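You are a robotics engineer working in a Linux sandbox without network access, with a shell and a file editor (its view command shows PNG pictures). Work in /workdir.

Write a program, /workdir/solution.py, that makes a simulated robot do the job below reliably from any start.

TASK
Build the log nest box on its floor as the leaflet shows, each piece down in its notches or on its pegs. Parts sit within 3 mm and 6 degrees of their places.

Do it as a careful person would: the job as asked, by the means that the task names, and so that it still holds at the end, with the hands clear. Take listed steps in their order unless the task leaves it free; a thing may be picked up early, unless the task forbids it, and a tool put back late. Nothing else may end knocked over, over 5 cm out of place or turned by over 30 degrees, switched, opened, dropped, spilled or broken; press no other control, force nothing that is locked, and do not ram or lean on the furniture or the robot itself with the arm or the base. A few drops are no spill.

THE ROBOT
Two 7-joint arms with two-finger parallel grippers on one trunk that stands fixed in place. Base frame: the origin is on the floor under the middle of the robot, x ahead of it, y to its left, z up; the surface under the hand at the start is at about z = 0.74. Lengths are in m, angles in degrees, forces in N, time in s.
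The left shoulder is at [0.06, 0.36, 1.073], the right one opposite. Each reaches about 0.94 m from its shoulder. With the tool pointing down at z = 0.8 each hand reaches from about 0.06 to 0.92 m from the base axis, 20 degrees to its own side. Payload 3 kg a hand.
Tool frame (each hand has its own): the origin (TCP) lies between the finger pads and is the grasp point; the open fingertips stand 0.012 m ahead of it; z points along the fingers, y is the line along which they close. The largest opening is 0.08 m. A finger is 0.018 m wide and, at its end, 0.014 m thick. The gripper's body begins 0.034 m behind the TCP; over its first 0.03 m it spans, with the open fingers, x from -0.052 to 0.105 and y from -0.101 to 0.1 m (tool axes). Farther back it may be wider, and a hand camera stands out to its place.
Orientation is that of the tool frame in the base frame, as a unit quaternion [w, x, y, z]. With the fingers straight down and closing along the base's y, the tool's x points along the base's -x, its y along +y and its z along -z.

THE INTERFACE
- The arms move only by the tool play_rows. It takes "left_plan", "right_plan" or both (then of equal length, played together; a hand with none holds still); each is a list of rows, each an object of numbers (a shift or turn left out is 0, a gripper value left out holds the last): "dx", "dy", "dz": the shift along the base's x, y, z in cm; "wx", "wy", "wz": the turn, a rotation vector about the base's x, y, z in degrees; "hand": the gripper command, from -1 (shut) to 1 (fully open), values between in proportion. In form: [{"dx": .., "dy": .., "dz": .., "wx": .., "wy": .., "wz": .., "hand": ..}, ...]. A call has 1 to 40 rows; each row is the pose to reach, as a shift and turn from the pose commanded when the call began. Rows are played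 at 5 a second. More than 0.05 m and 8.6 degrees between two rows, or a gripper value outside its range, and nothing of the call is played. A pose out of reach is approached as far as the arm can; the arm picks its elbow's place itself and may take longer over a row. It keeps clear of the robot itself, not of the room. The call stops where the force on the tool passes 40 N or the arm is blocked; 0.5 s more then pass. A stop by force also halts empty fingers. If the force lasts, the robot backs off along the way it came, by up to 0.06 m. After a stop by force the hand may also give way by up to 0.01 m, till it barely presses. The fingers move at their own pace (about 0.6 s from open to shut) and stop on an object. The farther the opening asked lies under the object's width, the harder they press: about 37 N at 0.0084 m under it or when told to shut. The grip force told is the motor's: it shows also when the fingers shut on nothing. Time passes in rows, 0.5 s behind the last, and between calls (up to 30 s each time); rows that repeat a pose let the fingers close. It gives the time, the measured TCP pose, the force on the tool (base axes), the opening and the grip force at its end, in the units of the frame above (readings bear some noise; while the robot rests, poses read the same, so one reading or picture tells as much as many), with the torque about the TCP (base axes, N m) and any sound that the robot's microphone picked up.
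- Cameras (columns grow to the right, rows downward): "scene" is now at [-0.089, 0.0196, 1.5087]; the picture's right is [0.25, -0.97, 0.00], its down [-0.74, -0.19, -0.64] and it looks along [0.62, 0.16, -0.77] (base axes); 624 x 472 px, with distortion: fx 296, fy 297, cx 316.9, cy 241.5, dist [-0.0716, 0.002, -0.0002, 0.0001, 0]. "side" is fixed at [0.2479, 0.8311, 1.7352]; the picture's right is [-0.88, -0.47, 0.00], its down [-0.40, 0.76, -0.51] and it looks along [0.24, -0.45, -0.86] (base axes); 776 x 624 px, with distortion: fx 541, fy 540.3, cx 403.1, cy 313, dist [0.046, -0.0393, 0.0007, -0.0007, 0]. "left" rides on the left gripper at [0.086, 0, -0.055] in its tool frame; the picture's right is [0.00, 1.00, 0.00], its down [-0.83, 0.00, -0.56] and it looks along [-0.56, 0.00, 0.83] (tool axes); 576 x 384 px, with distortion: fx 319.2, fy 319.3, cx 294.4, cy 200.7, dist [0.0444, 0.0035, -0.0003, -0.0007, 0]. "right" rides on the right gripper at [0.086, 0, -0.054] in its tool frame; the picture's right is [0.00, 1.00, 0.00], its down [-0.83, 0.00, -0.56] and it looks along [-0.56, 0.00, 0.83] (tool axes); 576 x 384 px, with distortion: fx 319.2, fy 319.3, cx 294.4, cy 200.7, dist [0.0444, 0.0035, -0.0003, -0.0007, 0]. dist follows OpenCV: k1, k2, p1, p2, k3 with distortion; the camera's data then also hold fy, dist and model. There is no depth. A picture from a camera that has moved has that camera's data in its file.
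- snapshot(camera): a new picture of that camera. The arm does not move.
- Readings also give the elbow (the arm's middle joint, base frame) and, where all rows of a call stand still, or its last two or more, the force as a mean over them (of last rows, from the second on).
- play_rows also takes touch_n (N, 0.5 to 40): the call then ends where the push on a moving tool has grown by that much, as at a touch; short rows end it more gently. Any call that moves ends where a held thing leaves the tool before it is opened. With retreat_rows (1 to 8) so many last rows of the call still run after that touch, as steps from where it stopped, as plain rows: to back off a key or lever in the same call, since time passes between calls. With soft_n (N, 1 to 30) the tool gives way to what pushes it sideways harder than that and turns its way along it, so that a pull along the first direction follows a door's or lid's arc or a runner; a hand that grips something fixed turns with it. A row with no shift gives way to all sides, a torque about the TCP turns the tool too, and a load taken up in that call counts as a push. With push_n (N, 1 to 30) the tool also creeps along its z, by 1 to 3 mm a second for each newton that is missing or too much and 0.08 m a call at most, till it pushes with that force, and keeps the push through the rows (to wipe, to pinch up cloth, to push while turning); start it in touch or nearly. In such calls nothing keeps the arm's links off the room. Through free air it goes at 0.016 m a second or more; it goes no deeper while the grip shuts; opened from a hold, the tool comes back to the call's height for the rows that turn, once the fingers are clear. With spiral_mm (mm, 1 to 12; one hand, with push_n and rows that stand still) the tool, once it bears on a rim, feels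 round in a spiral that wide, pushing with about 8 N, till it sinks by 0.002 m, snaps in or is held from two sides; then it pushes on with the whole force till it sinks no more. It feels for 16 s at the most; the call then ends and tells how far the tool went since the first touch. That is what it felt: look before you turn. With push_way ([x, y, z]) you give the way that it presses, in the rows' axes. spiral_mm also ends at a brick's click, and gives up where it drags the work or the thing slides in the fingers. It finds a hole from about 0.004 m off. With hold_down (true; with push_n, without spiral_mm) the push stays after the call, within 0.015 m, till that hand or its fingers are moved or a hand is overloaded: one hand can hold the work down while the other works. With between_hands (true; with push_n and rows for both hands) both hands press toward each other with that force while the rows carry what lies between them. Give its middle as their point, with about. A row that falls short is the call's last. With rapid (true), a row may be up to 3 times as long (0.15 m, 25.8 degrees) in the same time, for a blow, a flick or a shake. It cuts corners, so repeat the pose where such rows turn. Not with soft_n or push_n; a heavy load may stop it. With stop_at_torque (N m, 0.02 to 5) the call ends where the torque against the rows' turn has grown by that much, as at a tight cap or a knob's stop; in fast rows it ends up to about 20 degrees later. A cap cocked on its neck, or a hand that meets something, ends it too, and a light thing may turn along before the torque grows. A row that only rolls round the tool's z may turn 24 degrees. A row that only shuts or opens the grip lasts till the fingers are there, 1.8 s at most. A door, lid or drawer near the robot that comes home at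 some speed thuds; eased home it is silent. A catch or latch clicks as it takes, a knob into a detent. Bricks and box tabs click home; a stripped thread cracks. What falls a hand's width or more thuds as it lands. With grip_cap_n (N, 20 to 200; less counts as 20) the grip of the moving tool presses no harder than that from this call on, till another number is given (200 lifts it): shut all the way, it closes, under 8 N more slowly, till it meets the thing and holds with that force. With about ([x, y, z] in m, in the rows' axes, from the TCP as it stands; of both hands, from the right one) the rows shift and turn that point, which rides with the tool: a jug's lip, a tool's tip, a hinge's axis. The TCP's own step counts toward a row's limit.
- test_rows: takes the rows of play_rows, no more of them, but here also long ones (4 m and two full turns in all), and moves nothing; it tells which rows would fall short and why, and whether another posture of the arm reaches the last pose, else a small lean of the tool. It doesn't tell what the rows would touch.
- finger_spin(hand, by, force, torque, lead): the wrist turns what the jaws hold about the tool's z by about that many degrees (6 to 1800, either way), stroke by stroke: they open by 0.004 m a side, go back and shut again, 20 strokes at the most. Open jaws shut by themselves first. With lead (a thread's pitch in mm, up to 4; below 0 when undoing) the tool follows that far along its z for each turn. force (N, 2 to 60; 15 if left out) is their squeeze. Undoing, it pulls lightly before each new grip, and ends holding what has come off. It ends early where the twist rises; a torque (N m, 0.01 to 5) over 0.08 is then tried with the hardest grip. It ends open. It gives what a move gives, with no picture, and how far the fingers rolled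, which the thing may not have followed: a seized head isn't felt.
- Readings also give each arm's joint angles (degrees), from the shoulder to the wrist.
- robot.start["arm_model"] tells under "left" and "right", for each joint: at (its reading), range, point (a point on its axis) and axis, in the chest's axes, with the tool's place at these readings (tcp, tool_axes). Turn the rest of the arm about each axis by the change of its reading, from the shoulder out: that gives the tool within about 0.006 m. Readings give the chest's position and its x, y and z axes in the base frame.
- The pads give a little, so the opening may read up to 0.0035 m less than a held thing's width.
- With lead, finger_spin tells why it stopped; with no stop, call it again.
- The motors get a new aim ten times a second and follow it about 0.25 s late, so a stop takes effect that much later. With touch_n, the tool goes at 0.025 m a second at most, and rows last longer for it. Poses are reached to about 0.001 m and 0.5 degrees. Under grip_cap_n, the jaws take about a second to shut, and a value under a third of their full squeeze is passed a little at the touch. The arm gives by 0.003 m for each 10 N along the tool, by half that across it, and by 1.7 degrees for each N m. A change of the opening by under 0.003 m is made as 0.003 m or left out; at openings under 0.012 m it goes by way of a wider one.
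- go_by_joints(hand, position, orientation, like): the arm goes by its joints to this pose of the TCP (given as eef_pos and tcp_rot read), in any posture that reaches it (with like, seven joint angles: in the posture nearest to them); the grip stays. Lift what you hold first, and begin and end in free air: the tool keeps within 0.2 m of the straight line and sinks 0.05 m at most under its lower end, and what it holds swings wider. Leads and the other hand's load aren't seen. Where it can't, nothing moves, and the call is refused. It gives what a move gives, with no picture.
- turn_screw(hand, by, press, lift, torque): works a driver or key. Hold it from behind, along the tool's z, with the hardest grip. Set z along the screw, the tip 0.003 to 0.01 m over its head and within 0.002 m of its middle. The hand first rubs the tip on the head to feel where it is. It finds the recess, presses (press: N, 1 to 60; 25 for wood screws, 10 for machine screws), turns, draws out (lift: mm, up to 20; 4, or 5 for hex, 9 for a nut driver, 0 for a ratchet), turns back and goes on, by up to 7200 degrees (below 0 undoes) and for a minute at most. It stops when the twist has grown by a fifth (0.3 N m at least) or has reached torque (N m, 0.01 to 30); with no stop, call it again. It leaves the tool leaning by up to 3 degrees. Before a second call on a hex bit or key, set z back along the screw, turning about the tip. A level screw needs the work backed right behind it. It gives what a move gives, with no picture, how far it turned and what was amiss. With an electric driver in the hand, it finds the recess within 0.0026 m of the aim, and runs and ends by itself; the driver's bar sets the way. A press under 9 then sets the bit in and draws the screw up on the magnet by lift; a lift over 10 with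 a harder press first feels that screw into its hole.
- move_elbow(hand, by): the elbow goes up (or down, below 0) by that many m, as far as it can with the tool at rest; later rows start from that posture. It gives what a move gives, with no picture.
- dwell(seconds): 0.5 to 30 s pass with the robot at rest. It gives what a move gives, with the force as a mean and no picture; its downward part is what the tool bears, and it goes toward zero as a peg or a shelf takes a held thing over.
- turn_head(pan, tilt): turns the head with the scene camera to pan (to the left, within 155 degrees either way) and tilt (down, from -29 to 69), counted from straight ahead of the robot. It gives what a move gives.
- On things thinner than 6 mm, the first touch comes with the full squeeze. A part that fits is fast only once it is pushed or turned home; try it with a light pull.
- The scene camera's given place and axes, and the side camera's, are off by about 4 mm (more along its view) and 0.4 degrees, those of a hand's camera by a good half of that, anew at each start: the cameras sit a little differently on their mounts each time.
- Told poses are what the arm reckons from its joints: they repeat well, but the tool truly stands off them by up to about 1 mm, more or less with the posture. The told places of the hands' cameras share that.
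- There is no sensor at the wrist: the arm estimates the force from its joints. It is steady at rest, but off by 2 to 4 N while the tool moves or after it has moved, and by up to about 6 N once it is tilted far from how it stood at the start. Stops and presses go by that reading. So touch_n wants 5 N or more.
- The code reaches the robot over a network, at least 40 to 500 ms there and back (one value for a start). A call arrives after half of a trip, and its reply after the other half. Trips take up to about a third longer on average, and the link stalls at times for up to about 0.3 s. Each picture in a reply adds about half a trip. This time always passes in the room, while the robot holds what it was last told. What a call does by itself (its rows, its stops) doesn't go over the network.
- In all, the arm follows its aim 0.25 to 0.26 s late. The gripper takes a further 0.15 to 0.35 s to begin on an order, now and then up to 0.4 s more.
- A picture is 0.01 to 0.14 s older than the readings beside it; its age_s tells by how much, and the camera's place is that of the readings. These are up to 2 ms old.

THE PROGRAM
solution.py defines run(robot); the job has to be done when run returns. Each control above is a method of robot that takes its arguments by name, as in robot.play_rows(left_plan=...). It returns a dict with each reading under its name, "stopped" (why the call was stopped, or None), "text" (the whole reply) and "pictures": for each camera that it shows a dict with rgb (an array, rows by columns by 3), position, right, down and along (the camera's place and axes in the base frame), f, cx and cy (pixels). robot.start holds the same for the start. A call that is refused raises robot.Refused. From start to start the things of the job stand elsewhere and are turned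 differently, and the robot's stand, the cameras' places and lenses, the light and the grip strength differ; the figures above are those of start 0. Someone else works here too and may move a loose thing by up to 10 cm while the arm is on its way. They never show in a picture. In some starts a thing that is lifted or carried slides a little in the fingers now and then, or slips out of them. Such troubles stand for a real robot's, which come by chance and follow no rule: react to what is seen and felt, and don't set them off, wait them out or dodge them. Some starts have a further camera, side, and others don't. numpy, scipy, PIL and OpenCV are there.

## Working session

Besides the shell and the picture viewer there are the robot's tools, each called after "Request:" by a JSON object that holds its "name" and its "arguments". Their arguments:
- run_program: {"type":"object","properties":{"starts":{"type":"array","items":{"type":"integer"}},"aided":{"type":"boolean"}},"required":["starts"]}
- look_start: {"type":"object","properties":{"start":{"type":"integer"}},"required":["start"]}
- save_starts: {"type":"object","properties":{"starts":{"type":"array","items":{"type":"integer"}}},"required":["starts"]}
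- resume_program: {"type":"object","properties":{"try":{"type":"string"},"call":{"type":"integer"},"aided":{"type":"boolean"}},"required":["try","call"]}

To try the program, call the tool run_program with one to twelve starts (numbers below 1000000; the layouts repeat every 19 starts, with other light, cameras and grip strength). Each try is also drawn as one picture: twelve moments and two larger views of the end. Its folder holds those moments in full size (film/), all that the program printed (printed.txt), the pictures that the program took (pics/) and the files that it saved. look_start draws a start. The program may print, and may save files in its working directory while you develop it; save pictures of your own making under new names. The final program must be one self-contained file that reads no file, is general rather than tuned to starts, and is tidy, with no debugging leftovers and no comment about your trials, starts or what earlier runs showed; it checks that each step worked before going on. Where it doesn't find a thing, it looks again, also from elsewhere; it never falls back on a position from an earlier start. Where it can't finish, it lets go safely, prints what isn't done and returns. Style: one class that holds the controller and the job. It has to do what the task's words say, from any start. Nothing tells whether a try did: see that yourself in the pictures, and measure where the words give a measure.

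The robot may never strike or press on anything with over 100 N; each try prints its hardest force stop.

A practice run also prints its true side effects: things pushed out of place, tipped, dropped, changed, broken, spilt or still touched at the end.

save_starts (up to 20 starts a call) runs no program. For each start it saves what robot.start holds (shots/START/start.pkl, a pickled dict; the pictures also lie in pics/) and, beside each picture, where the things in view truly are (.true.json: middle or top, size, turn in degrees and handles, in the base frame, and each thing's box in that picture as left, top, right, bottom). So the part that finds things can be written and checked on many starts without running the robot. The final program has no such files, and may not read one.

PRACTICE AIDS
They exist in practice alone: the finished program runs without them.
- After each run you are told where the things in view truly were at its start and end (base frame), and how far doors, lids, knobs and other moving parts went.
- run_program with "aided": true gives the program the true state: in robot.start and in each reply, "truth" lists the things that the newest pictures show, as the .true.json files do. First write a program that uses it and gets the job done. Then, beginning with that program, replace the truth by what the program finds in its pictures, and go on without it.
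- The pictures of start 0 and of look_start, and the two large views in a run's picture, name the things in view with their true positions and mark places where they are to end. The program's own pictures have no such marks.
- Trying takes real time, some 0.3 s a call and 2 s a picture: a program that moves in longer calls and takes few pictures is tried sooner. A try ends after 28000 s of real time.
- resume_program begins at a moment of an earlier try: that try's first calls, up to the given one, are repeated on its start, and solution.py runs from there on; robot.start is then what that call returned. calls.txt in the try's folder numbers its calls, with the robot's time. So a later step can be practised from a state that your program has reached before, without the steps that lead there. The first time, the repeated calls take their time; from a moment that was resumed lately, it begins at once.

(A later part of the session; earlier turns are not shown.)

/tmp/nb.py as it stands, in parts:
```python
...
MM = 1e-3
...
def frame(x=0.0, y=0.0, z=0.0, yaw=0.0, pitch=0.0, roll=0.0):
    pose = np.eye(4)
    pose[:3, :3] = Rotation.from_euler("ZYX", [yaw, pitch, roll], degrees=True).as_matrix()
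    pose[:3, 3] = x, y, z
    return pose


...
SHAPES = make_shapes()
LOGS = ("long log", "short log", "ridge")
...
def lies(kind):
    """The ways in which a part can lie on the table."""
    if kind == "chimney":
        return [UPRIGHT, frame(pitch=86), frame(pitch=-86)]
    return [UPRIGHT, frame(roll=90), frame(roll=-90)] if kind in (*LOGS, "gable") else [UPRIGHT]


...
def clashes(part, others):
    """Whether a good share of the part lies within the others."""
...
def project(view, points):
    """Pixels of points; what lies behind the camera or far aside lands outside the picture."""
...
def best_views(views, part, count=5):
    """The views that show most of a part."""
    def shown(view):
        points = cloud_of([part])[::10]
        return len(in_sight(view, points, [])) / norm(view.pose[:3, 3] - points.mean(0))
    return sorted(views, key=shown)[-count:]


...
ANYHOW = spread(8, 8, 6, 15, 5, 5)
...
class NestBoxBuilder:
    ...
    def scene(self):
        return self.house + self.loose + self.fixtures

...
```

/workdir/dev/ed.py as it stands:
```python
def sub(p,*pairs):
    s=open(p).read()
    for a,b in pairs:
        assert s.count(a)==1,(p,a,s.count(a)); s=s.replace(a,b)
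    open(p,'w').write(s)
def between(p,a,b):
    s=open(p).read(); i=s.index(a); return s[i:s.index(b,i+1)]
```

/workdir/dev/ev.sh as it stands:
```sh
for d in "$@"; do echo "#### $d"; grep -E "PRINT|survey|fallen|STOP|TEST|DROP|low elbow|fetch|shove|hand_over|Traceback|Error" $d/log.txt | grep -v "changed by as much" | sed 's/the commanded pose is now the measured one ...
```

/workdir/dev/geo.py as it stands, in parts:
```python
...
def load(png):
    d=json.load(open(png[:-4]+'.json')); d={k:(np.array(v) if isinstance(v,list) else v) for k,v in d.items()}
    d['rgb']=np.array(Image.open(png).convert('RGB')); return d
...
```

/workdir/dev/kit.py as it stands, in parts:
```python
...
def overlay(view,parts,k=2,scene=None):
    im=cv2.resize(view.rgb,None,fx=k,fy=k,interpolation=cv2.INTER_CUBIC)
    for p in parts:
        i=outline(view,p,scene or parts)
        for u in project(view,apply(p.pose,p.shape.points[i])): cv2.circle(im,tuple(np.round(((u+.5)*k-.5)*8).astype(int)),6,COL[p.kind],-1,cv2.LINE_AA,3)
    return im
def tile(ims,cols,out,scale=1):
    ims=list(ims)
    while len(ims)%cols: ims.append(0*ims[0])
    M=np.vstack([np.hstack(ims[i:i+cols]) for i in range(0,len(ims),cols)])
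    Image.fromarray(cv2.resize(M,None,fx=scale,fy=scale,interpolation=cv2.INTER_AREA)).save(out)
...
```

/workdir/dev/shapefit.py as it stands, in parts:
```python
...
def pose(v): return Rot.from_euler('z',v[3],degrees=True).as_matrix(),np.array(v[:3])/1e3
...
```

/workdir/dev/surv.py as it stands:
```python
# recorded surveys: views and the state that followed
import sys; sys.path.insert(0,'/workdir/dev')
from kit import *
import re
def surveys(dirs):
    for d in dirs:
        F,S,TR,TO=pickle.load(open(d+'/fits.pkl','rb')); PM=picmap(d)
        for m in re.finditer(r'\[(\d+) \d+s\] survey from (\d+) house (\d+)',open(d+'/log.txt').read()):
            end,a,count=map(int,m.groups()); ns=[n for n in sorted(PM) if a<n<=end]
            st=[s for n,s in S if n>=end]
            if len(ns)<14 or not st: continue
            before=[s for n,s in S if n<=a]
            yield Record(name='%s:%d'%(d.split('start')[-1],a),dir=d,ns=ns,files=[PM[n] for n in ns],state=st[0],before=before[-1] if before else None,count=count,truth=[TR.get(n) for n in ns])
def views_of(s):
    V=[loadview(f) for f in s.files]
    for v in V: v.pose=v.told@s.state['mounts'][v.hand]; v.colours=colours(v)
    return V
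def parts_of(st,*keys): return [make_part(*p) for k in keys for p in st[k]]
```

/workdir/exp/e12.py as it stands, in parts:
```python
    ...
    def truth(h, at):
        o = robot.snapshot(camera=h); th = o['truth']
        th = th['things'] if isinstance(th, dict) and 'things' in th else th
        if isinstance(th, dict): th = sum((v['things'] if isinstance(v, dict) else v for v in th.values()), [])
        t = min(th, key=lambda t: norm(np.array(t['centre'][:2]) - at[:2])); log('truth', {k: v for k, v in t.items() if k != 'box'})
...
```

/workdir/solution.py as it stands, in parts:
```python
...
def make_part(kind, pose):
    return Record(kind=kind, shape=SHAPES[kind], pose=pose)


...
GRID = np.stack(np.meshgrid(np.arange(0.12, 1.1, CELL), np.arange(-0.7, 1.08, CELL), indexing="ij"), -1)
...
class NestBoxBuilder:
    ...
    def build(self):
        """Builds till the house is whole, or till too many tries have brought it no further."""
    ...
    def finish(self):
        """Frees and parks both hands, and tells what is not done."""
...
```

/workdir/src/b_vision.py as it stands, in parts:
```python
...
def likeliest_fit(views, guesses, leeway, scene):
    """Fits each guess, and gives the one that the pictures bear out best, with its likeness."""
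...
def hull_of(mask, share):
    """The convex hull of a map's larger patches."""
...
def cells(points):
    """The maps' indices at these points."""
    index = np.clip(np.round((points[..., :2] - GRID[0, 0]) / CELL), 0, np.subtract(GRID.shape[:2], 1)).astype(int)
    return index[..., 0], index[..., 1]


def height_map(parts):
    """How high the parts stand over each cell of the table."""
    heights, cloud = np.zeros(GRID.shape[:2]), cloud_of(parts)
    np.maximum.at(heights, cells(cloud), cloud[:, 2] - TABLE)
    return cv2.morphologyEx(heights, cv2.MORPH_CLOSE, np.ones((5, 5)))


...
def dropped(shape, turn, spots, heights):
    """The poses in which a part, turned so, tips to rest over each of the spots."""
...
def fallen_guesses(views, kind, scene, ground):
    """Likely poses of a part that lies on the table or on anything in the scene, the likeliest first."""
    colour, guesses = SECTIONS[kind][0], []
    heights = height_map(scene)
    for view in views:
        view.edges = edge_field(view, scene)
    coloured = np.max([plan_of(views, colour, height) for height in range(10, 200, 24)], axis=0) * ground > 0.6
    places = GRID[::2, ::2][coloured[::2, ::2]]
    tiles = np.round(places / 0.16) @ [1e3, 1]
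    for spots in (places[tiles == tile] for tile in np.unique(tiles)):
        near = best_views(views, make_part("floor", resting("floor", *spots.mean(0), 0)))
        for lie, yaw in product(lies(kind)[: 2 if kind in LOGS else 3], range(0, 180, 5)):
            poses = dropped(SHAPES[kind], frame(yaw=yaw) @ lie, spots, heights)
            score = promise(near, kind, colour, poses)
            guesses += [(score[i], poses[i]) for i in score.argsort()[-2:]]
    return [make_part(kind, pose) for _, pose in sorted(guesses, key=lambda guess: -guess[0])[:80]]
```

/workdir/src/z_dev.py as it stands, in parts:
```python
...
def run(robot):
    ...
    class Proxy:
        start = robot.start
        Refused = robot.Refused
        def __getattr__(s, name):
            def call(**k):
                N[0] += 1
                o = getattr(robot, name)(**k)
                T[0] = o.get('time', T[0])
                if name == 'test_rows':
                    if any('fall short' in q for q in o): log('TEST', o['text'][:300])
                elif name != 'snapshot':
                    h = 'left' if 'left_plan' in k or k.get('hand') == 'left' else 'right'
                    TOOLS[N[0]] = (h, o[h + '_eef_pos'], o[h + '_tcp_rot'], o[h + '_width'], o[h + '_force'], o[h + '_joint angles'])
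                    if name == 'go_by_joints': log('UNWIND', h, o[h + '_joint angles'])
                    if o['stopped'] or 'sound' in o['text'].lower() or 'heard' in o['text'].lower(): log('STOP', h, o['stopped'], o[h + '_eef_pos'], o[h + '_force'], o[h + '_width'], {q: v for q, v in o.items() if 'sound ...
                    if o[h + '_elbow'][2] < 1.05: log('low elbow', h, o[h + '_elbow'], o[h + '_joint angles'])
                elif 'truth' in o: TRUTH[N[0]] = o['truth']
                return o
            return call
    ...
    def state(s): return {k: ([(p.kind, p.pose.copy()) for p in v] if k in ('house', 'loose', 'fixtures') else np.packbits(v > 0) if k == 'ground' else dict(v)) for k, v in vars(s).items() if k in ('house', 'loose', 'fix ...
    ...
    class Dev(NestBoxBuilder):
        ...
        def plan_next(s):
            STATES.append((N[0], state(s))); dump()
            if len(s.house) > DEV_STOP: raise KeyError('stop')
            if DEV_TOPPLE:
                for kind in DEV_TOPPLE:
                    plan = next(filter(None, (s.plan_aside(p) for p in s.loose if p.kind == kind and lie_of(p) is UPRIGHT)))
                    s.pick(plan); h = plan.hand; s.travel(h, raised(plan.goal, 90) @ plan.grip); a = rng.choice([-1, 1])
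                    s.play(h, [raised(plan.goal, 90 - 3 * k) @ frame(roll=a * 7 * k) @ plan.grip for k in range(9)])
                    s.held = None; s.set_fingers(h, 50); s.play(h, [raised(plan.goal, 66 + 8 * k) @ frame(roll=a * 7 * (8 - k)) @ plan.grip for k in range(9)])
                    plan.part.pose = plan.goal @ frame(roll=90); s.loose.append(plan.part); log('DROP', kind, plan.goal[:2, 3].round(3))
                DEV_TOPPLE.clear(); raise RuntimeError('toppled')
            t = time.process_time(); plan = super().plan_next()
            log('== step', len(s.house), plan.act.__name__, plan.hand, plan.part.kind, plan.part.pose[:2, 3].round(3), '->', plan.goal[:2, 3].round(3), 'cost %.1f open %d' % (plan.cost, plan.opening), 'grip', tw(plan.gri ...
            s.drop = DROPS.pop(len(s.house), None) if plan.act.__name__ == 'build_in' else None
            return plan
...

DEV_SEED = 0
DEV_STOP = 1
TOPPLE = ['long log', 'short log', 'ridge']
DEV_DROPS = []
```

```bash
cd /workdir; for s in 34 35; do grep -v "mounts" runs/017_start$s/log.txt | cut -c1-220 | head -40; done
```

```text
[39 89s] survey from 0 house 0 {'roof': 2, 'gable': 2, 'short log': 6, 'ridge': 1, 'chimney': 1, 'long log': 8} [0.74 0.74 0.75 0.75] 59s
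[42 122s]    fit long log [-0.3  0.9  0.2 -0.  -0.  -0.2] like 0.84 agr 0.88 amt 262 rolled 0.60
[49 140s] DROP long log [0.792 0.452]
[53 149s]    fit short log [ 0.1  0.2  0.1 -0.  -0.  -0.1] like 0.84 agr 0.86 amt 257 rolled 0.58
[60 168s] DROP short log [ 0.696 -0.292]
[63 172s]    fit ridge [ 0.5  0.4  0.   0.  -0.  -0. ] like 0.86 agr 0.88 amt 279 rolled 0.55
[65 179s] PRINT Step 1: the right fingers did not close on their part.
[97 224s] survey from 67 house 0 {'roof': 2, 'gable': 2, 'long log': 8, 'short log': 6, 'chimney': 1, 'ridge': 1} [0.69 0.71 0.72 0.78] 86s
[97 224s]    fallen long log [800.2 436.2 751.2  87.4  25.2  25.3] lying 0.85
[101 262s]    fit long log [ 0.2  0.6  0.1 -0.   0.   0.1] like 0.72 agr 0.75 amt 287 rolled 0.56
[108 281s] DROP long log [0.744 0.572]
[112 290s]    fit short log [ 0.4 -0.  -0.1 -0.   0.  -0. ] like 0.90 agr 0.91 amt 264 rolled 0.65
[119 306s] PRINT Step 1: row 1 steps farther than a row can; nothing moved.
[121 313s] UNWIND right [-21.1, -21.0, -19.1, 135.9, -5.8, 80.1, 5.8]
[150 350s] survey from 119 house 0 {'gable': 2, 'roof': 2, 'short log': 6, 'chimney': 1, 'long log': 8, 'ridge': 1} [0.7  0.73 0.73 0.73] 54s
[150 350s]    fallen long log [800.2 436.1 751.1  87.4  25.2  25.2] lying 0.85
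[150 350s]    fallen long log [742.9 553.5 751.2  90.    2.7   2.7] lying 0.83
[150 350s]    fallen short log [682.4 -70.3 751.   81.6  45.   45. ] lying 0.83
[154 388s]    fit long log [-0.3 -0.4  0.2  0.   0.  -0.1] like 0.81 agr 0.80 amt 245 rolled 0.64
[161 405s] DROP long log [0.768 0.332]
[163 411s] UNWIND left [-20.1, -20.8, -20.0, 135.5, -5.8, 80.4, 6.0]
[166 415s]    fit short log [0.5 0.  0.1 0.  0.  0. ] like 0.85 agr 0.85 amt 277 rolled 0.59
[173 432s] DROP short log [ 0.72  -0.316]
[173 432s] Traceback (most recent call last):
  File "solution.py", line 1566, in run
    try: job.build(); job.finish()
         ~~~~~~~~~^^
  File "solution.py", line 1443, in build
    self.carry_out(self.plan_next())
                   ~~~~~~~~~~~~~~^^
  File "solution.py", line 1543, in plan_next
    plan = next(filter(None, (s.plan_aside(p) for p in s.loose if p.kind == kind and lie_of(p) is UPRIGHT)))
StopIteration

[39 104s] survey from 0 house 0 {'gable': 2, 'roof': 2, 'short log': 6, 'ridge': 1, 'long log': 8, 'chimney': 1} [0.81 0.82 0.82 0.83] 24s
[42 112s]    fit long log [ 0.5 -0.2  0.2 -0.  -0.  -0.1] like 0.86 agr 0.88 amt 253 rolled 0.61
[49 134s] DROP long log [0.768 0.524]
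[53 145s]    fit short log [-0.4  0.1  0.3 -0.   0.  -0.1] like 0.92 agr 0.92 amt 264 rolled 0.68
[60 163s] PRINT Step 1: row 1 steps farther than a row can; nothing moved.
[62 171s] UNWIND right [-20.4, -21.0, -19.8, 135.8, -5.8, 80.1, 6.0]
[91 219s] survey from 60 house 0 {'gable': 2, 'roof': 2, 'chimney': 1, 'short log': 6, 'ridge': 1, 'long log': 8} [0.77 0.78 0.81 0.81] 19s
[95 246s]    fit long log [-0.5 -0.1  0.2  0.  -0.  -0.1] like 0.76 agr 0.79 amt 247 rolled 0.49
[99 262s] STOP left stopped in row 20 (left hand): the held thing left the tool; the commanded pose is now the measured one [0.4421, 0.6563, 0.8457] [-0.5, -1.1, 0.6] 0.0 {'heard': 'thud'}
[99 262s] PRINT Step 1: the long log left the fingers.
[128 311s] survey from 99 house 0 {'gable': 2, 'roof': 2, 'short log': 6, 'long log': 8, 'chimney': 1, 'ridge': 1} [0.75 0.79 0.82 0.83] 20s
[132 337s]    fit long log [-0.7  0.2  0.5 -0.  -0.  -0.1] like 0.68 agr 0.75 amt 262 rolled 0.54
[139 357s] DROP long log [0.456 0.692]
[143 365s]    fit short log [0.4 0.5 0.3 0.  0.  0.2] like 0.90 agr 0.90 amt 264 rolled 0.67
[148 384s] STOP right stopped in row 10 (right hand): the force on the tool passed its limit at 40 N (the readings are from after the stop); the commanded pose is now the measured one [0.5967, -0.3503, 0.8214] [-1.8, -2.
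[150 389s] DROP short log [ 0.6   -0.364]
[150 389s] Traceback (most recent call last):
  File "solution.py", line 1566, in run
    try: job.build(); job.finish()
         ~~~~~~~~~^^
  File "solution.py", line 1443, in build
    self.carry_out(self.plan_next())
                   ~~~~~~~~~~~~~~^^
  File "solution.py", line 1543, in plan_next
    plan = next(filter(None, (s.plan_aside(p) for p in s.loose if p.kind == kind and lie_of(p) is UPRIGHT)))
StopIteration
```

```bash
cd /workdir; cat > /tmp/e3.py <<'EOF'
import sys; sys.path.insert(0,'dev')
from ed import *
sub('src/z_dev.py',
("        start = robot.start\n","        start = robot.start if 'arm_model' in robot.start else {**pickle.load(open('/workdir/shots/0/start.pkl', 'rb')), **robot.start}\n"),
("                for kind in DEV_TOPPLE:\n","                while DEV_TOPPLE:\n                    kind = DEV_TOPPLE.pop()\n"),
("TOPPLE = ['long log', 'short log', 'ridge']","TOPPLE = []"),
("    try: job.build(); job.finish()\n","""    if DEV_RESUME:
        st = [q for k, q in pickle.load(open('/workdir/runs/%s/fits.pkl' % DEV_RESUME[0], 'rb'))[1] if k <= DEV_RESUME[1]][-1]
        job.mounts = st['mounts']; job.house, job.loose, job.fixtures = ([make_part(*p) for p in st[k]] for k in ('house', 'loose', 'fixtures'))
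        job.ground = np.unpackbits(st['ground'])[:GRID[..., 0].size].reshape(GRID.shape[:2]).astype(np.float32)
    try: job.build(); job.finish()
"""),
("DEV_SEED = 0\n","DEV_SEED = 0\nDEV_RESUME = ('017_start34', 150)\n"))
EOF
python /tmp/e3.py; cat src/?_*.py > solution.py; sed -n 148,152p runs/017_start34/calls.txt | cut -c1-120
```

```text
148 349.8 s play_rows
149 350.0 s snapshot
150 383.2 s play_rows
151 383.4 s test_rows
152 387.8 s play_rows
```

Request:
{"name": "resume_program", "arguments": {"try": "017_start34", "call": 149, "aided": true}}

```text
start 34: the program ran to its end; ended at 631 s after 120 calls; force stops 0; side effects: none; picture: runs/018_start34/film.png
truly, at the start (base frame, m): nest box floor middle [0.506, 0.141, 0.755], turned 162.0 degrees; long notched log middle [0.373, 0.386, 0.751], turned -91.0 degrees; long notched log middle [0.428, 0.386, 0.751], turned -93.0 degrees; short notched log middle [0.381, -0.075, 0.751], turned -85.0 degrees; short notched log middle [0.438, -0.075, 0.751], turned -88.0 degrees; long notched log middle [0.482, 0.366, 0.751], turned -87.0 degrees; long notched log middle [0.542, 0.388, 0.751], turned -91.0 degrees; short notched log middle [0.485, -0.065, 0.751], turned -90.0 degrees; short notched log middle [0.549, -0.077, 0.751], turned -90.0 degrees; long notched log middle [0.589, 0.41, 0.751], turned -90.0 degrees; long notched log middle [0.633, 0.397, 0.751], turned -89.0 degrees; short notched log middle [0.66, -0.32, 0.751], turned 76.0 degrees; short notched log middle [0.624, -0.074, 0.751], turned -112.0 degrees; long notched log middle [0.677, 0.365, 0.751], turned -87.0 degrees; long notched log middle [0.844, 0.346, 0.751], turned -165.0 degrees; holed gable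 middle [0.458, -0.223, 0.771], turned -108.0 degrees
truly, at the end (base frame, m): 
~~~~~~~~~^^
  File "solution.py", line 1443, in build
    self.carry_out(self.plan_next())
                   ~~~~~~~~~~~~~~^^
  File "solution.py", line 1540, in plan_next
    if len(s.house) > DEV_STOP: raise KeyError('stop')
                                ^^^^^^^^^^^^^^^^^^^^^^
KeyError: 'stop'

built 1 real 1075
```

```bash
cd /workdir; grep -v "mounts" runs/018_start34/log.txt | cut -c1-200 | head -50; ls runs/018_start34 runs/018_start34/film
```

```text
[30 389s] survey from 0 house 0 {'roof': 2, 'gable': 2, 'short log': 6, 'long log': 8, 'chimney': 1, 'ridge': 1} [0.72 0.73 0.74 0.74] 61s
[30 389s]    fallen long log [800.4 436.1 750.9  87.4  25.3  25.3] lying 0.85
[30 389s]    fallen short log [682.3 -70.3 750.9  81.6  45.   45. ] lying 0.84
[30 389s]    fallen long log [742.9 553.7 751.2  90.    2.7   2.7] lying 0.81
[32 422s] == step 1 hand_over left long log [0.743 0.554] -> [0.46 0.  ] cost 1.3 open 38 grip [-18.    4.5   0.  -90.    0.    0. ] 1s
[34 425s]    fit long log [ 0.   0.2  0.2 -0.   0.  -0. ] like 0.86 agr 0.88 amt 216 rolled 0.54
[39 439s]    search long log [-0.8  0.1 -1.6 -0.1 -0.2 -0.2] agr 0.82
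[46 460s] UNWIND left [-20.3, -20.9, -19.7, 135.6, -6.1, 80.2, 6.0]
[49 464s]    search long log [-0.5  1.8  2.9 -0.7  1.5  0.1] agr 0.96
[51 469s]    lower short 0.07 dF [-0.9 -0.7  2.2] w 0.022 err [ 0.2 -0.3  0.7  0.3  0.6  0.1]
[54 473s]    fit long log [ 0.4 -0.   0.1  0.   0.  -0. ] like 0.95 agr 0.97 amt 199 rolled 0.73
[56 477s] == step 1 hand_over left long log [0.8   0.436] -> [0.46 0.  ] cost 1.5 open 38 grip [-18.    4.5   0.  -90.    0.    0. ] 1s
[58 481s]    fit long log [-0.1  0.5 -0.5 -0.   0.1  0. ] like 0.85 agr 0.87 amt 212 rolled 0.53
[63 494s]    search long log [-1.8  0.1 -1.9  0.6 -0.6  0.1] agr 0.84
[70 516s] UNWIND left [-20.2, -21.0, -19.8, 135.8, -6.1, 80.1, 6.1]
[73 522s]    search long log [-2.4 -0.4  3.2 -0.2 -0.1  0.1] agr 1.00
[75 528s]    lower short 1.98 dF [0.1 0.8 3.3] w 0.0218 err [-0.4  1.1  1.9 -0.  -0.1 -0.3]
[78 531s]    fit long log [ 0.4  1.1  0.2  0.  -0.   0. ] like 0.88 agr 0.91 amt 210 rolled 0.77
[80 536s] == step 1 hand_over left short log [ 0.682 -0.07 ] -> [0.46 0.  ] cost 3.7 open 32 grip [ -3.    4.5   0.  -90.    0.    0. ] 1s
[82 543s]    fit short log [-0.4  0.3 -0.2  0.  -0.   0. ] like 0.88 agr 0.88 amt 208 rolled 0.53
[87 557s]    search short log [-2.  -0.1 -1.8  0.3 -0.1  0.2] agr 0.88
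[94 579s] UNWIND left [-20.6, -21.0, -19.6, 135.8, -5.8, 80.2, 5.8]
[97 584s]    search short log [-2.3  0.3  2.3 -0.   0.5  0.3] agr 0.90
[99 589s]    lower short 0.18 dF [ 2.  -0.3 -0.7] w 0.0218 err [ 0.9 -0.1  0.2 -0.1  0.   0.1]
[102 593s]    fit short log [ 0.5 -0.3  0.2 -0.  -0.   0. ] like 0.92 agr 0.94 amt 213 rolled 0.72
[104 601s] == step 1 build_in left long log [0.483 0.368] -> [0.522 0.188] cost 7.4 open 38 grip [-18.    0.    4.5   0.    0.    0. ] 4s
[106 604s]    fit long log [-0.8  0.7  0.3  0.   0.   0. ] like 0.86 agr 0.89 amt 262 rolled 0.62
[111 616s]    search long log [-0.3  0.7 -0.  -0.2  0.6 -0.8] agr 0.64
[111 616s]    fit floor [-0.3  0.3 -0.6 -0.  -0.1 -0.1] like 0.75 agr 0.77 amt 363 
[113 618s]    search long log [-0.3  0.8 -0.1 -0.2  0.6 -0.8] agr 0.69
[113 618s]    fit floor [ 0.2 -0.4 -0.2 -0.  -0.   0.1] like 0.66 agr 0.64 amt 169 
[114 622s] STOP left stopped in row 13 (left hand): the force on the tool changed by as much as was asked; the commanded pose now lies on the row's line, as far along as the tool got [0.5055, 0.1932, 
[114 622s]    lower short 3.54 dF [-0.7  1.2  3.5] w 0.0212 err [ 0.9  0.6  3.7 -0.  -0.7  0.3]
[116 623s]    search long log [-0.1  0.8 -0.  -0.2  0.5 -0.8] agr 0.69
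[116 623s]    fit floor [-0.3  0.4 -0.4 -0.  -0.  -0.1] like 0.67 agr 0.66 amt 232 
[117 627s] STOP left stopped in row 15 (left hand): the force on the tool changed by as much as was asked; the commanded pose now lies on the row's line, as far along as the tool got [0.5043, 0.1927, 
[117 627s]    lower short 0.53 dF [0.  0.3 2.5] w 0.0212 err [-0.3 -0.1  0.6  0.1 -0.1 -0.3]
[120 631s]    fit floor [ 0.1 -0.2 -0.6 -0.  -0.1  0.1] like 0.81 agr 0.79 amt 524 
[120 631s]    fit long log [-2.1  0.3  2.7 -0.1  1.   0.1] like 0.78 agr 0.83 amt 262 rolled 0.58
[120 631s] Traceback (most recent call last):
  File "solution.py", line 1571, in run
    try: job.build(); job.finish()
         ~~~~~~~~~^^
  File "solution.py", line 1443, in build
    self.carry_out(self.plan_next())
                   ~~~~~~~~~~~~~~^^
  File "solution.py", line 1540, in plan_next
    if len(s.house) > DEV_STOP: raise KeyError('stop')
                                ^^^^^^^^^^^^^^^^^^^^^^
KeyError: 'stop'
runs/018_start34:
calls.txt
film
film.png
fits.pkl
log.txt
pics
printed.txt
solution.py

runs/018_start34/film:
00_0s.png
01_23s.png
02_40s.png
03_83s.png
04_136s.png
05_163s.png
06_205s.png
07_270s.png
08_336s.png
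09_448s.png
10_528s.png
11_631s.png
```

View /workdir/runs/018_start34/film.png

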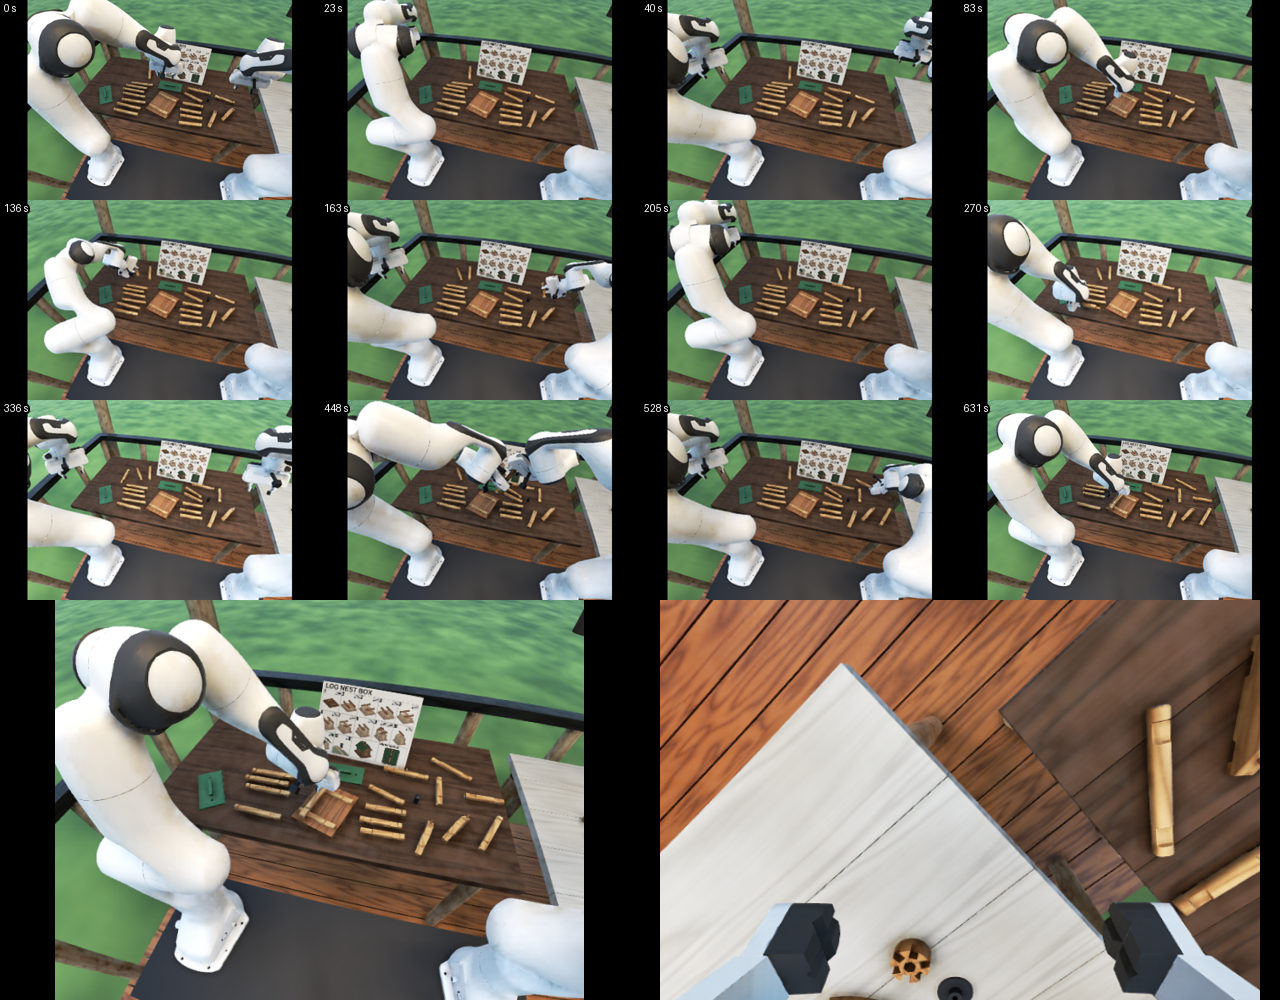

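```bash
cd /workdir; bash dev/ev.sh runs/016_start28 | head -40; cat dev/t12.py; cat dev/ov.py
```

```text
#### runs/016_start28
[39 108s] survey house 0 [0.82 0.83 0.83 0.84] 30s
[150 401s] DROP short log [ 0.584 -0.062 0.845]
[152 405s] STOP left None [0.5837, -0.062, 0.8453] [-1.4, 1.7, 1.5] 0.032 {'heard': 'thud'}
[153 407s] PRINT Step 8: the short log left the fingers.
[182 459s] survey house 7 [0.82 0.83 0.84 0.85] 23s
[203 537s] STOP left stopped in row 6 (left hand): the held thing left the tool; [0.3732, 0.373, 0.8146] [-1.2, 1.8, 1.1] 0.0 {}
[203 537s] PRINT Step 9: the long log left the fingers.
[234 590s] survey house 8 [0.82 0.83 0.86 0.86] 22s
[303 782s] DROP long log [0.541 0.143 0.902]
[306 788s] PRINT Step 13: the long log left the fingers.
[344 926s] survey house 12 [0.83 0.86 0.86 0.87] 126s
[358 989s] PRINT Step 14: found no long log that a hand can get at.
[393 1088s] survey house 13 [0.85 0.86 0.86 0.86] 86s
[393 1088s] PRINT Step 14: found no long log that a hand can get at.
[427 1215s] survey house 13 [0.84 0.86 0.86 0.87] 81s
[427 1215s] PRINT Step 14: found no long log that a hand can get at.
[461 1341s] survey house 13 [0.84 0.85 0.87 0.88] 71s
[461 1341s] PRINT Step 14: found no long log that a hand can get at.
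[495 1466s] survey house 13 [0.86 0.86 0.87 0.87] 81s
[495 1466s] PRINT Step 14: found no long log that a hand can get at.
[530 1594s] survey house 13 [0.85 0.87 0.87 0.87] 73s
[530 1594s] PRINT Step 14: found no long log that a hand can get at.
[564 1717s] survey house 13 [0.85 0.86 0.86 0.87] 81s
[564 1717s] PRINT Step 14: found no long log that a hand can get at.
[598 1844s] survey house 13 [0.85 0.85 0.87 0.88] 77s
[598 1844s] PRINT Step 14: found no long log that a hand can get at.
[632 1967s] survey house 13 [0.86 0.86 0.87 0.88] 81s
[633 2002s] PRINT Not built in: long log, gable, gable, ridge, roof, roof, chimney.
from surv import *
want={'6:173':'long log','7:61':'long log','8:207':'long log','7:169':'long log'}
ims=[]
for s in surveys(['runs/010_start%d'%k for k in (6,7,8)]):
    if s.name not in want: continue
    V=views_of(s)[:14]; scene=parts_of(s.state,'house','loose','fixtures'); ground=np.unpackbits(s.state['ground'])[:GRID[...,0].size].reshape(GRID.shape[:2])
    if s.name=='7:169': scene=[p for p in scene if p is not [q for q in scene[6:] if q.kind=='long log'][0]]
    t=time.time(); Gs=fallen_guesses(V,want[s.name],scene,ground); print(s.name,len(Gs),'%.0fs'%(time.time()-t)); t=time.time()
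    for p in Gs[:12]:
        near=best_views(V,p); b=p.pose.copy(); fit(near,[([p],spread(8,8,6,15,5,5))],scene,(8,6,4,3,2,2)); p.like=likeness(near,p,scene)
        print('   ',(b[:3,3]*1e3).round(),Rotation.from_matrix(b[:3,:3]).as_euler('ZYX',degrees=True).round(),'->',(p.pose[:3,3]*1e3).round(),Rotation.from_matrix(p.pose[:3,:3]).as_euler('ZYX',degrees=True).round(),'%.2f'%p.like)
    print('%.0fs'%(time.time()-t))
    p=max(Gs[:12],key=lambda p:p.like); ims.append(overlay(best_views(V,p)[-1],[p],2,scene))
tile(ims,2,'v/a.png',.75)
# overlays of logged fits: ov.py rundir n n n ...
from kit import *
d=sys.argv[1]; F,S,*_=pickle.load(open(d+"/fits.pkl","rb")); ims=[]; PM=picmap(d); ns=[int(a) for a in sys.argv[2:]]
for n in ns:
    f=[f for f in F if f[0]==n]
    if not f: ims.append(cv2.resize(load(PM[n])['rgb'],(1152,768))); continue
    n,h,pose,w,scene,before=f[-1]; v=loadview(PM[n],w*1e-3); v.pose=pose
    im=overlay(v,[make_part(*p) for p in scene],2); cv2.putText(im,str(n),(10,30),0,1,(255,255,255),2); ims.append(im)
tile(ims,min(len(ns),2 if len(ns)<5 else 3),'v/a.png',0.75 if len(ns)<5 else .55)
```

```bash
cd /workdir; cat > dev/t16.py <<'EOF'
from surv import *
s=[s for s in surveys(['runs/016_start28']) if s.name=='28:306'][0]
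V=views_of(s); scene=parts_of(s.state,'house','loose','fixtures'); print(len(V),s.ns)
near=best_views(V,scene[0],6)
ims=[]
for v in near:
    c=project(v,scene[0].pose[:3,3]+[0,0,.06]); im=overlay(v,scene[:13],3,scene); x,y=(c*3).astype(int)
    P=np.pad(im,((400,400),(400,400),(0,0))); ims.append(P[y+100:y+700,x+100:x+700])
tile(ims,3,'v/a.png',.8)
for t in s.truth[-1]['things'] if isinstance(s.truth[-1],dict) and 'things' in s.truth[-1] else []: print(t)
EOF
python dev/t16.py | cut -c1-200
```

```text
18 [308, 310, 312, 314, 316, 318, 320, 323, 325, 327, 329, 331, 333, 335, 338, 340, 342, 344]
```

View /workdir/v/a.png

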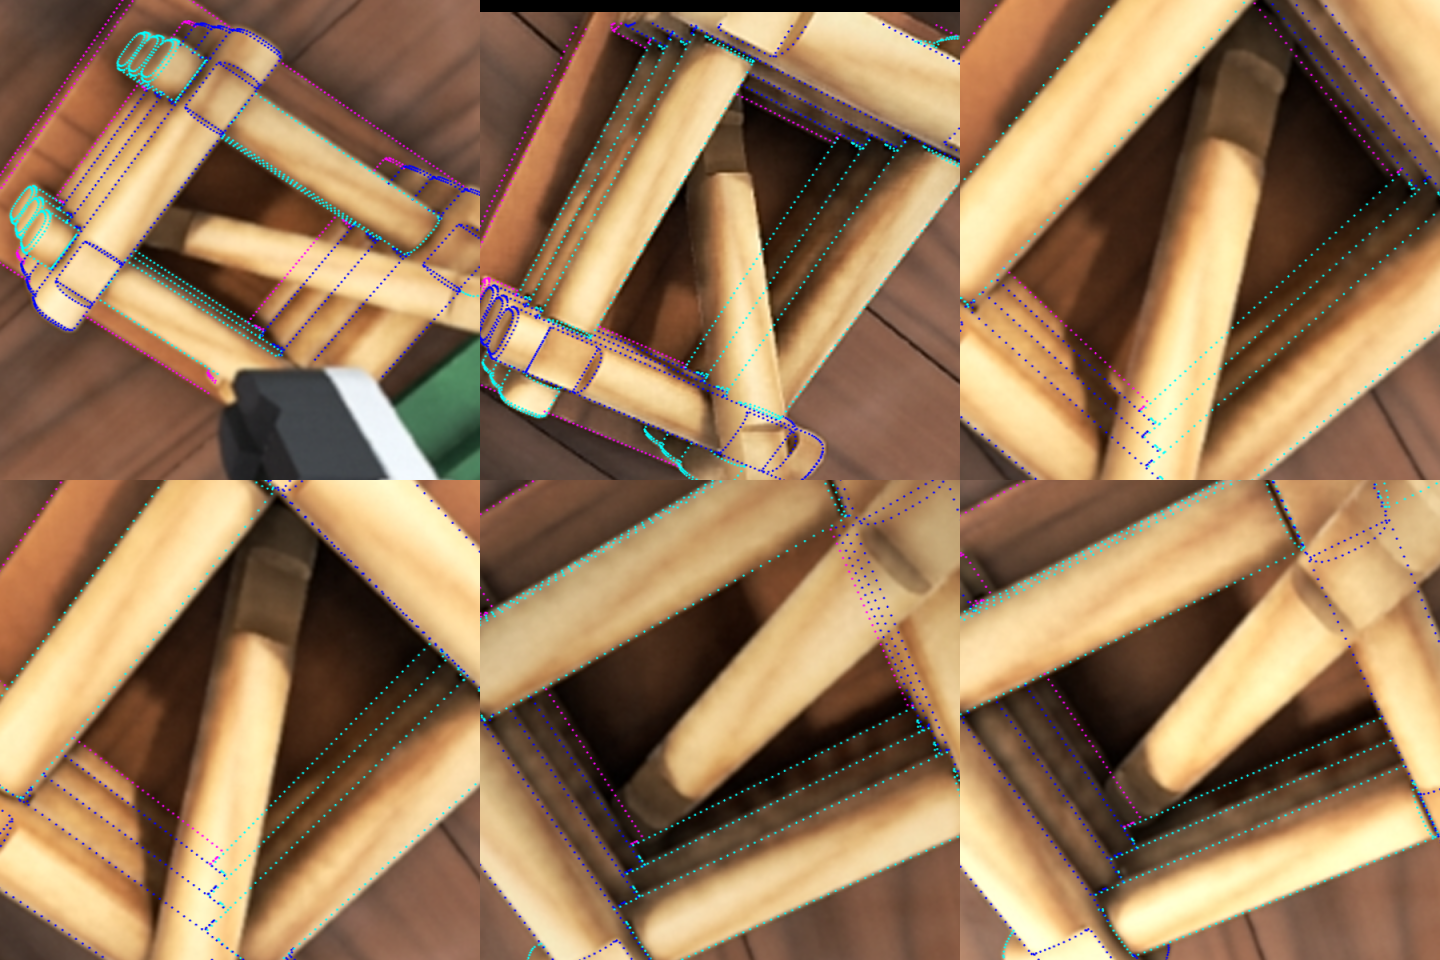

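```bash
cd /workdir; cat > /tmp/e4.py <<'EOF'
import sys; sys.path.insert(0,'dev')
from ed import *
sub('src/b_vision.py',
('''        for lie, yaw in product(lies(kind)[: 2 if kind in LOGS else 3], range(0, 180, 5)):
            poses = dropped(SHAPES[kind], frame(yaw=yaw) @ lie, spots, heights)
''','''        slants = (0, 35, -35) if kind in LOGS and heights[cells(spots)].max() > 50 * MM else (0,)
        for lie, slant, yaw in product(lies(kind)[: 2 if kind in LOGS else 3], slants, range(0, 180, 5)):
            poses = dropped(SHAPES[kind], frame(yaw=yaw, pitch=slant) @ lie, spots, heights)
'''))
EOF
python /tmp/e4.py; cat > dev/t16.py <<'EOF'
from surv import *
s=[s for s in surveys(['runs/016_start28']) if s.name=='28:306'][0]
V0=views_of(s); scene=parts_of(s.state,'house','loose','fixtures'); ground=np.unpackbits(s.state['ground'])[:GRID[...,0].size].reshape(GRID.shape[:2]).astype(np.float32)
ground*=1-hull_of(height_map(scene[-1:])>.02,0)
for V in (V0[:14],V0[:16]):
    t=time.time(); Gs=fallen_guesses(V,'long log',scene,ground); print(len(Gs),'%.0fs'%(time.time()-t)); t=time.time()
    B=[p.pose.copy() for p in Gs]
    p=likeliest_fit(V,Gs,lambda p:ANYHOW,scene); print('%.0fs'%(time.time()-t))
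    for i in np.argsort([-p.likeness for p in Gs])[:6]:
        q,b=Gs[i],B[i]; print('   ',i,(b[:3,3]*1e3).round(),Rotation.from_matrix(b[:3,:3]).as_euler('ZYX',degrees=True).round(),'->',(q.pose[:3,3]*1e3).round(),Rotation.from_matrix(q.pose[:3,:3]).as_euler('ZYX',degrees=True).round(),'%.2f'%q.likeness,clashes(q,scene))
tile([overlay(v,[p],2,scene) for v in best_views(V,p)[-4:]],2,'v/a.png',.6)
EOF
python dev/t16.py | cut -c1-200
```

```text
80 34s
9s
    43 [521. 148. 824.] [ 35. -36.  -8.] -> [516. 147. 822.] [ 39. -34. -16.] 0.89 False
    3 [517. 148. 820.] [ 41. -33.  -1.] -> [516. 147. 822.] [ 39. -34. -15.] 0.89 False
    60 [ 748. -111.  772.] [115.   0.  -1.] -> [ 758. -123.  751.] [113.   0.  -2.] 0.86 True
    9 [ 748. -111.  773.] [115.   1.  89.] -> [ 758. -122.  752.] [113.   1.  90.] 0.72 True
    53 [521. 152. 825.] [ 39. -36.  84.] -> [517. 148. 822.] [ 39. -34.  78.] 0.71 False
    68 [517. 148. 820.] [ 33. -33.  85.] -> [517. 148. 822.] [ 39. -34.  78.] 0.71 False
80 31s
10s
    72 [ 748. -111.  772.] [115.   0.  -1.] -> [ 758. -123.  751.] [113.   0.  -2.] 0.84 True
    2 [ 748. -107.  772.] [110.   0.  -1.] -> [ 758. -123.  751.] [113.   0.  -2.] 0.84 True
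    8 [521. 152. 824.] [ 38. -36.  -5.] -> [516. 148. 822.] [ 39. -34. -17.] 0.84 False
    7 [ 748. -111.  774.] [110.   2.  -7.] -> [ 758. -123.  751.] [113.   0.  -2.] 0.84 True
    0 [517. 148. 820.] [ 41. -33.  -1.] -> [516. 148. 822.] [ 39. -34. -17.] 0.84 False
    22 [ 748. -111.  773.] [115.   1.  89.] -> [ 758. -123.  751.] [113.   0.  89.] 0.72 True
```

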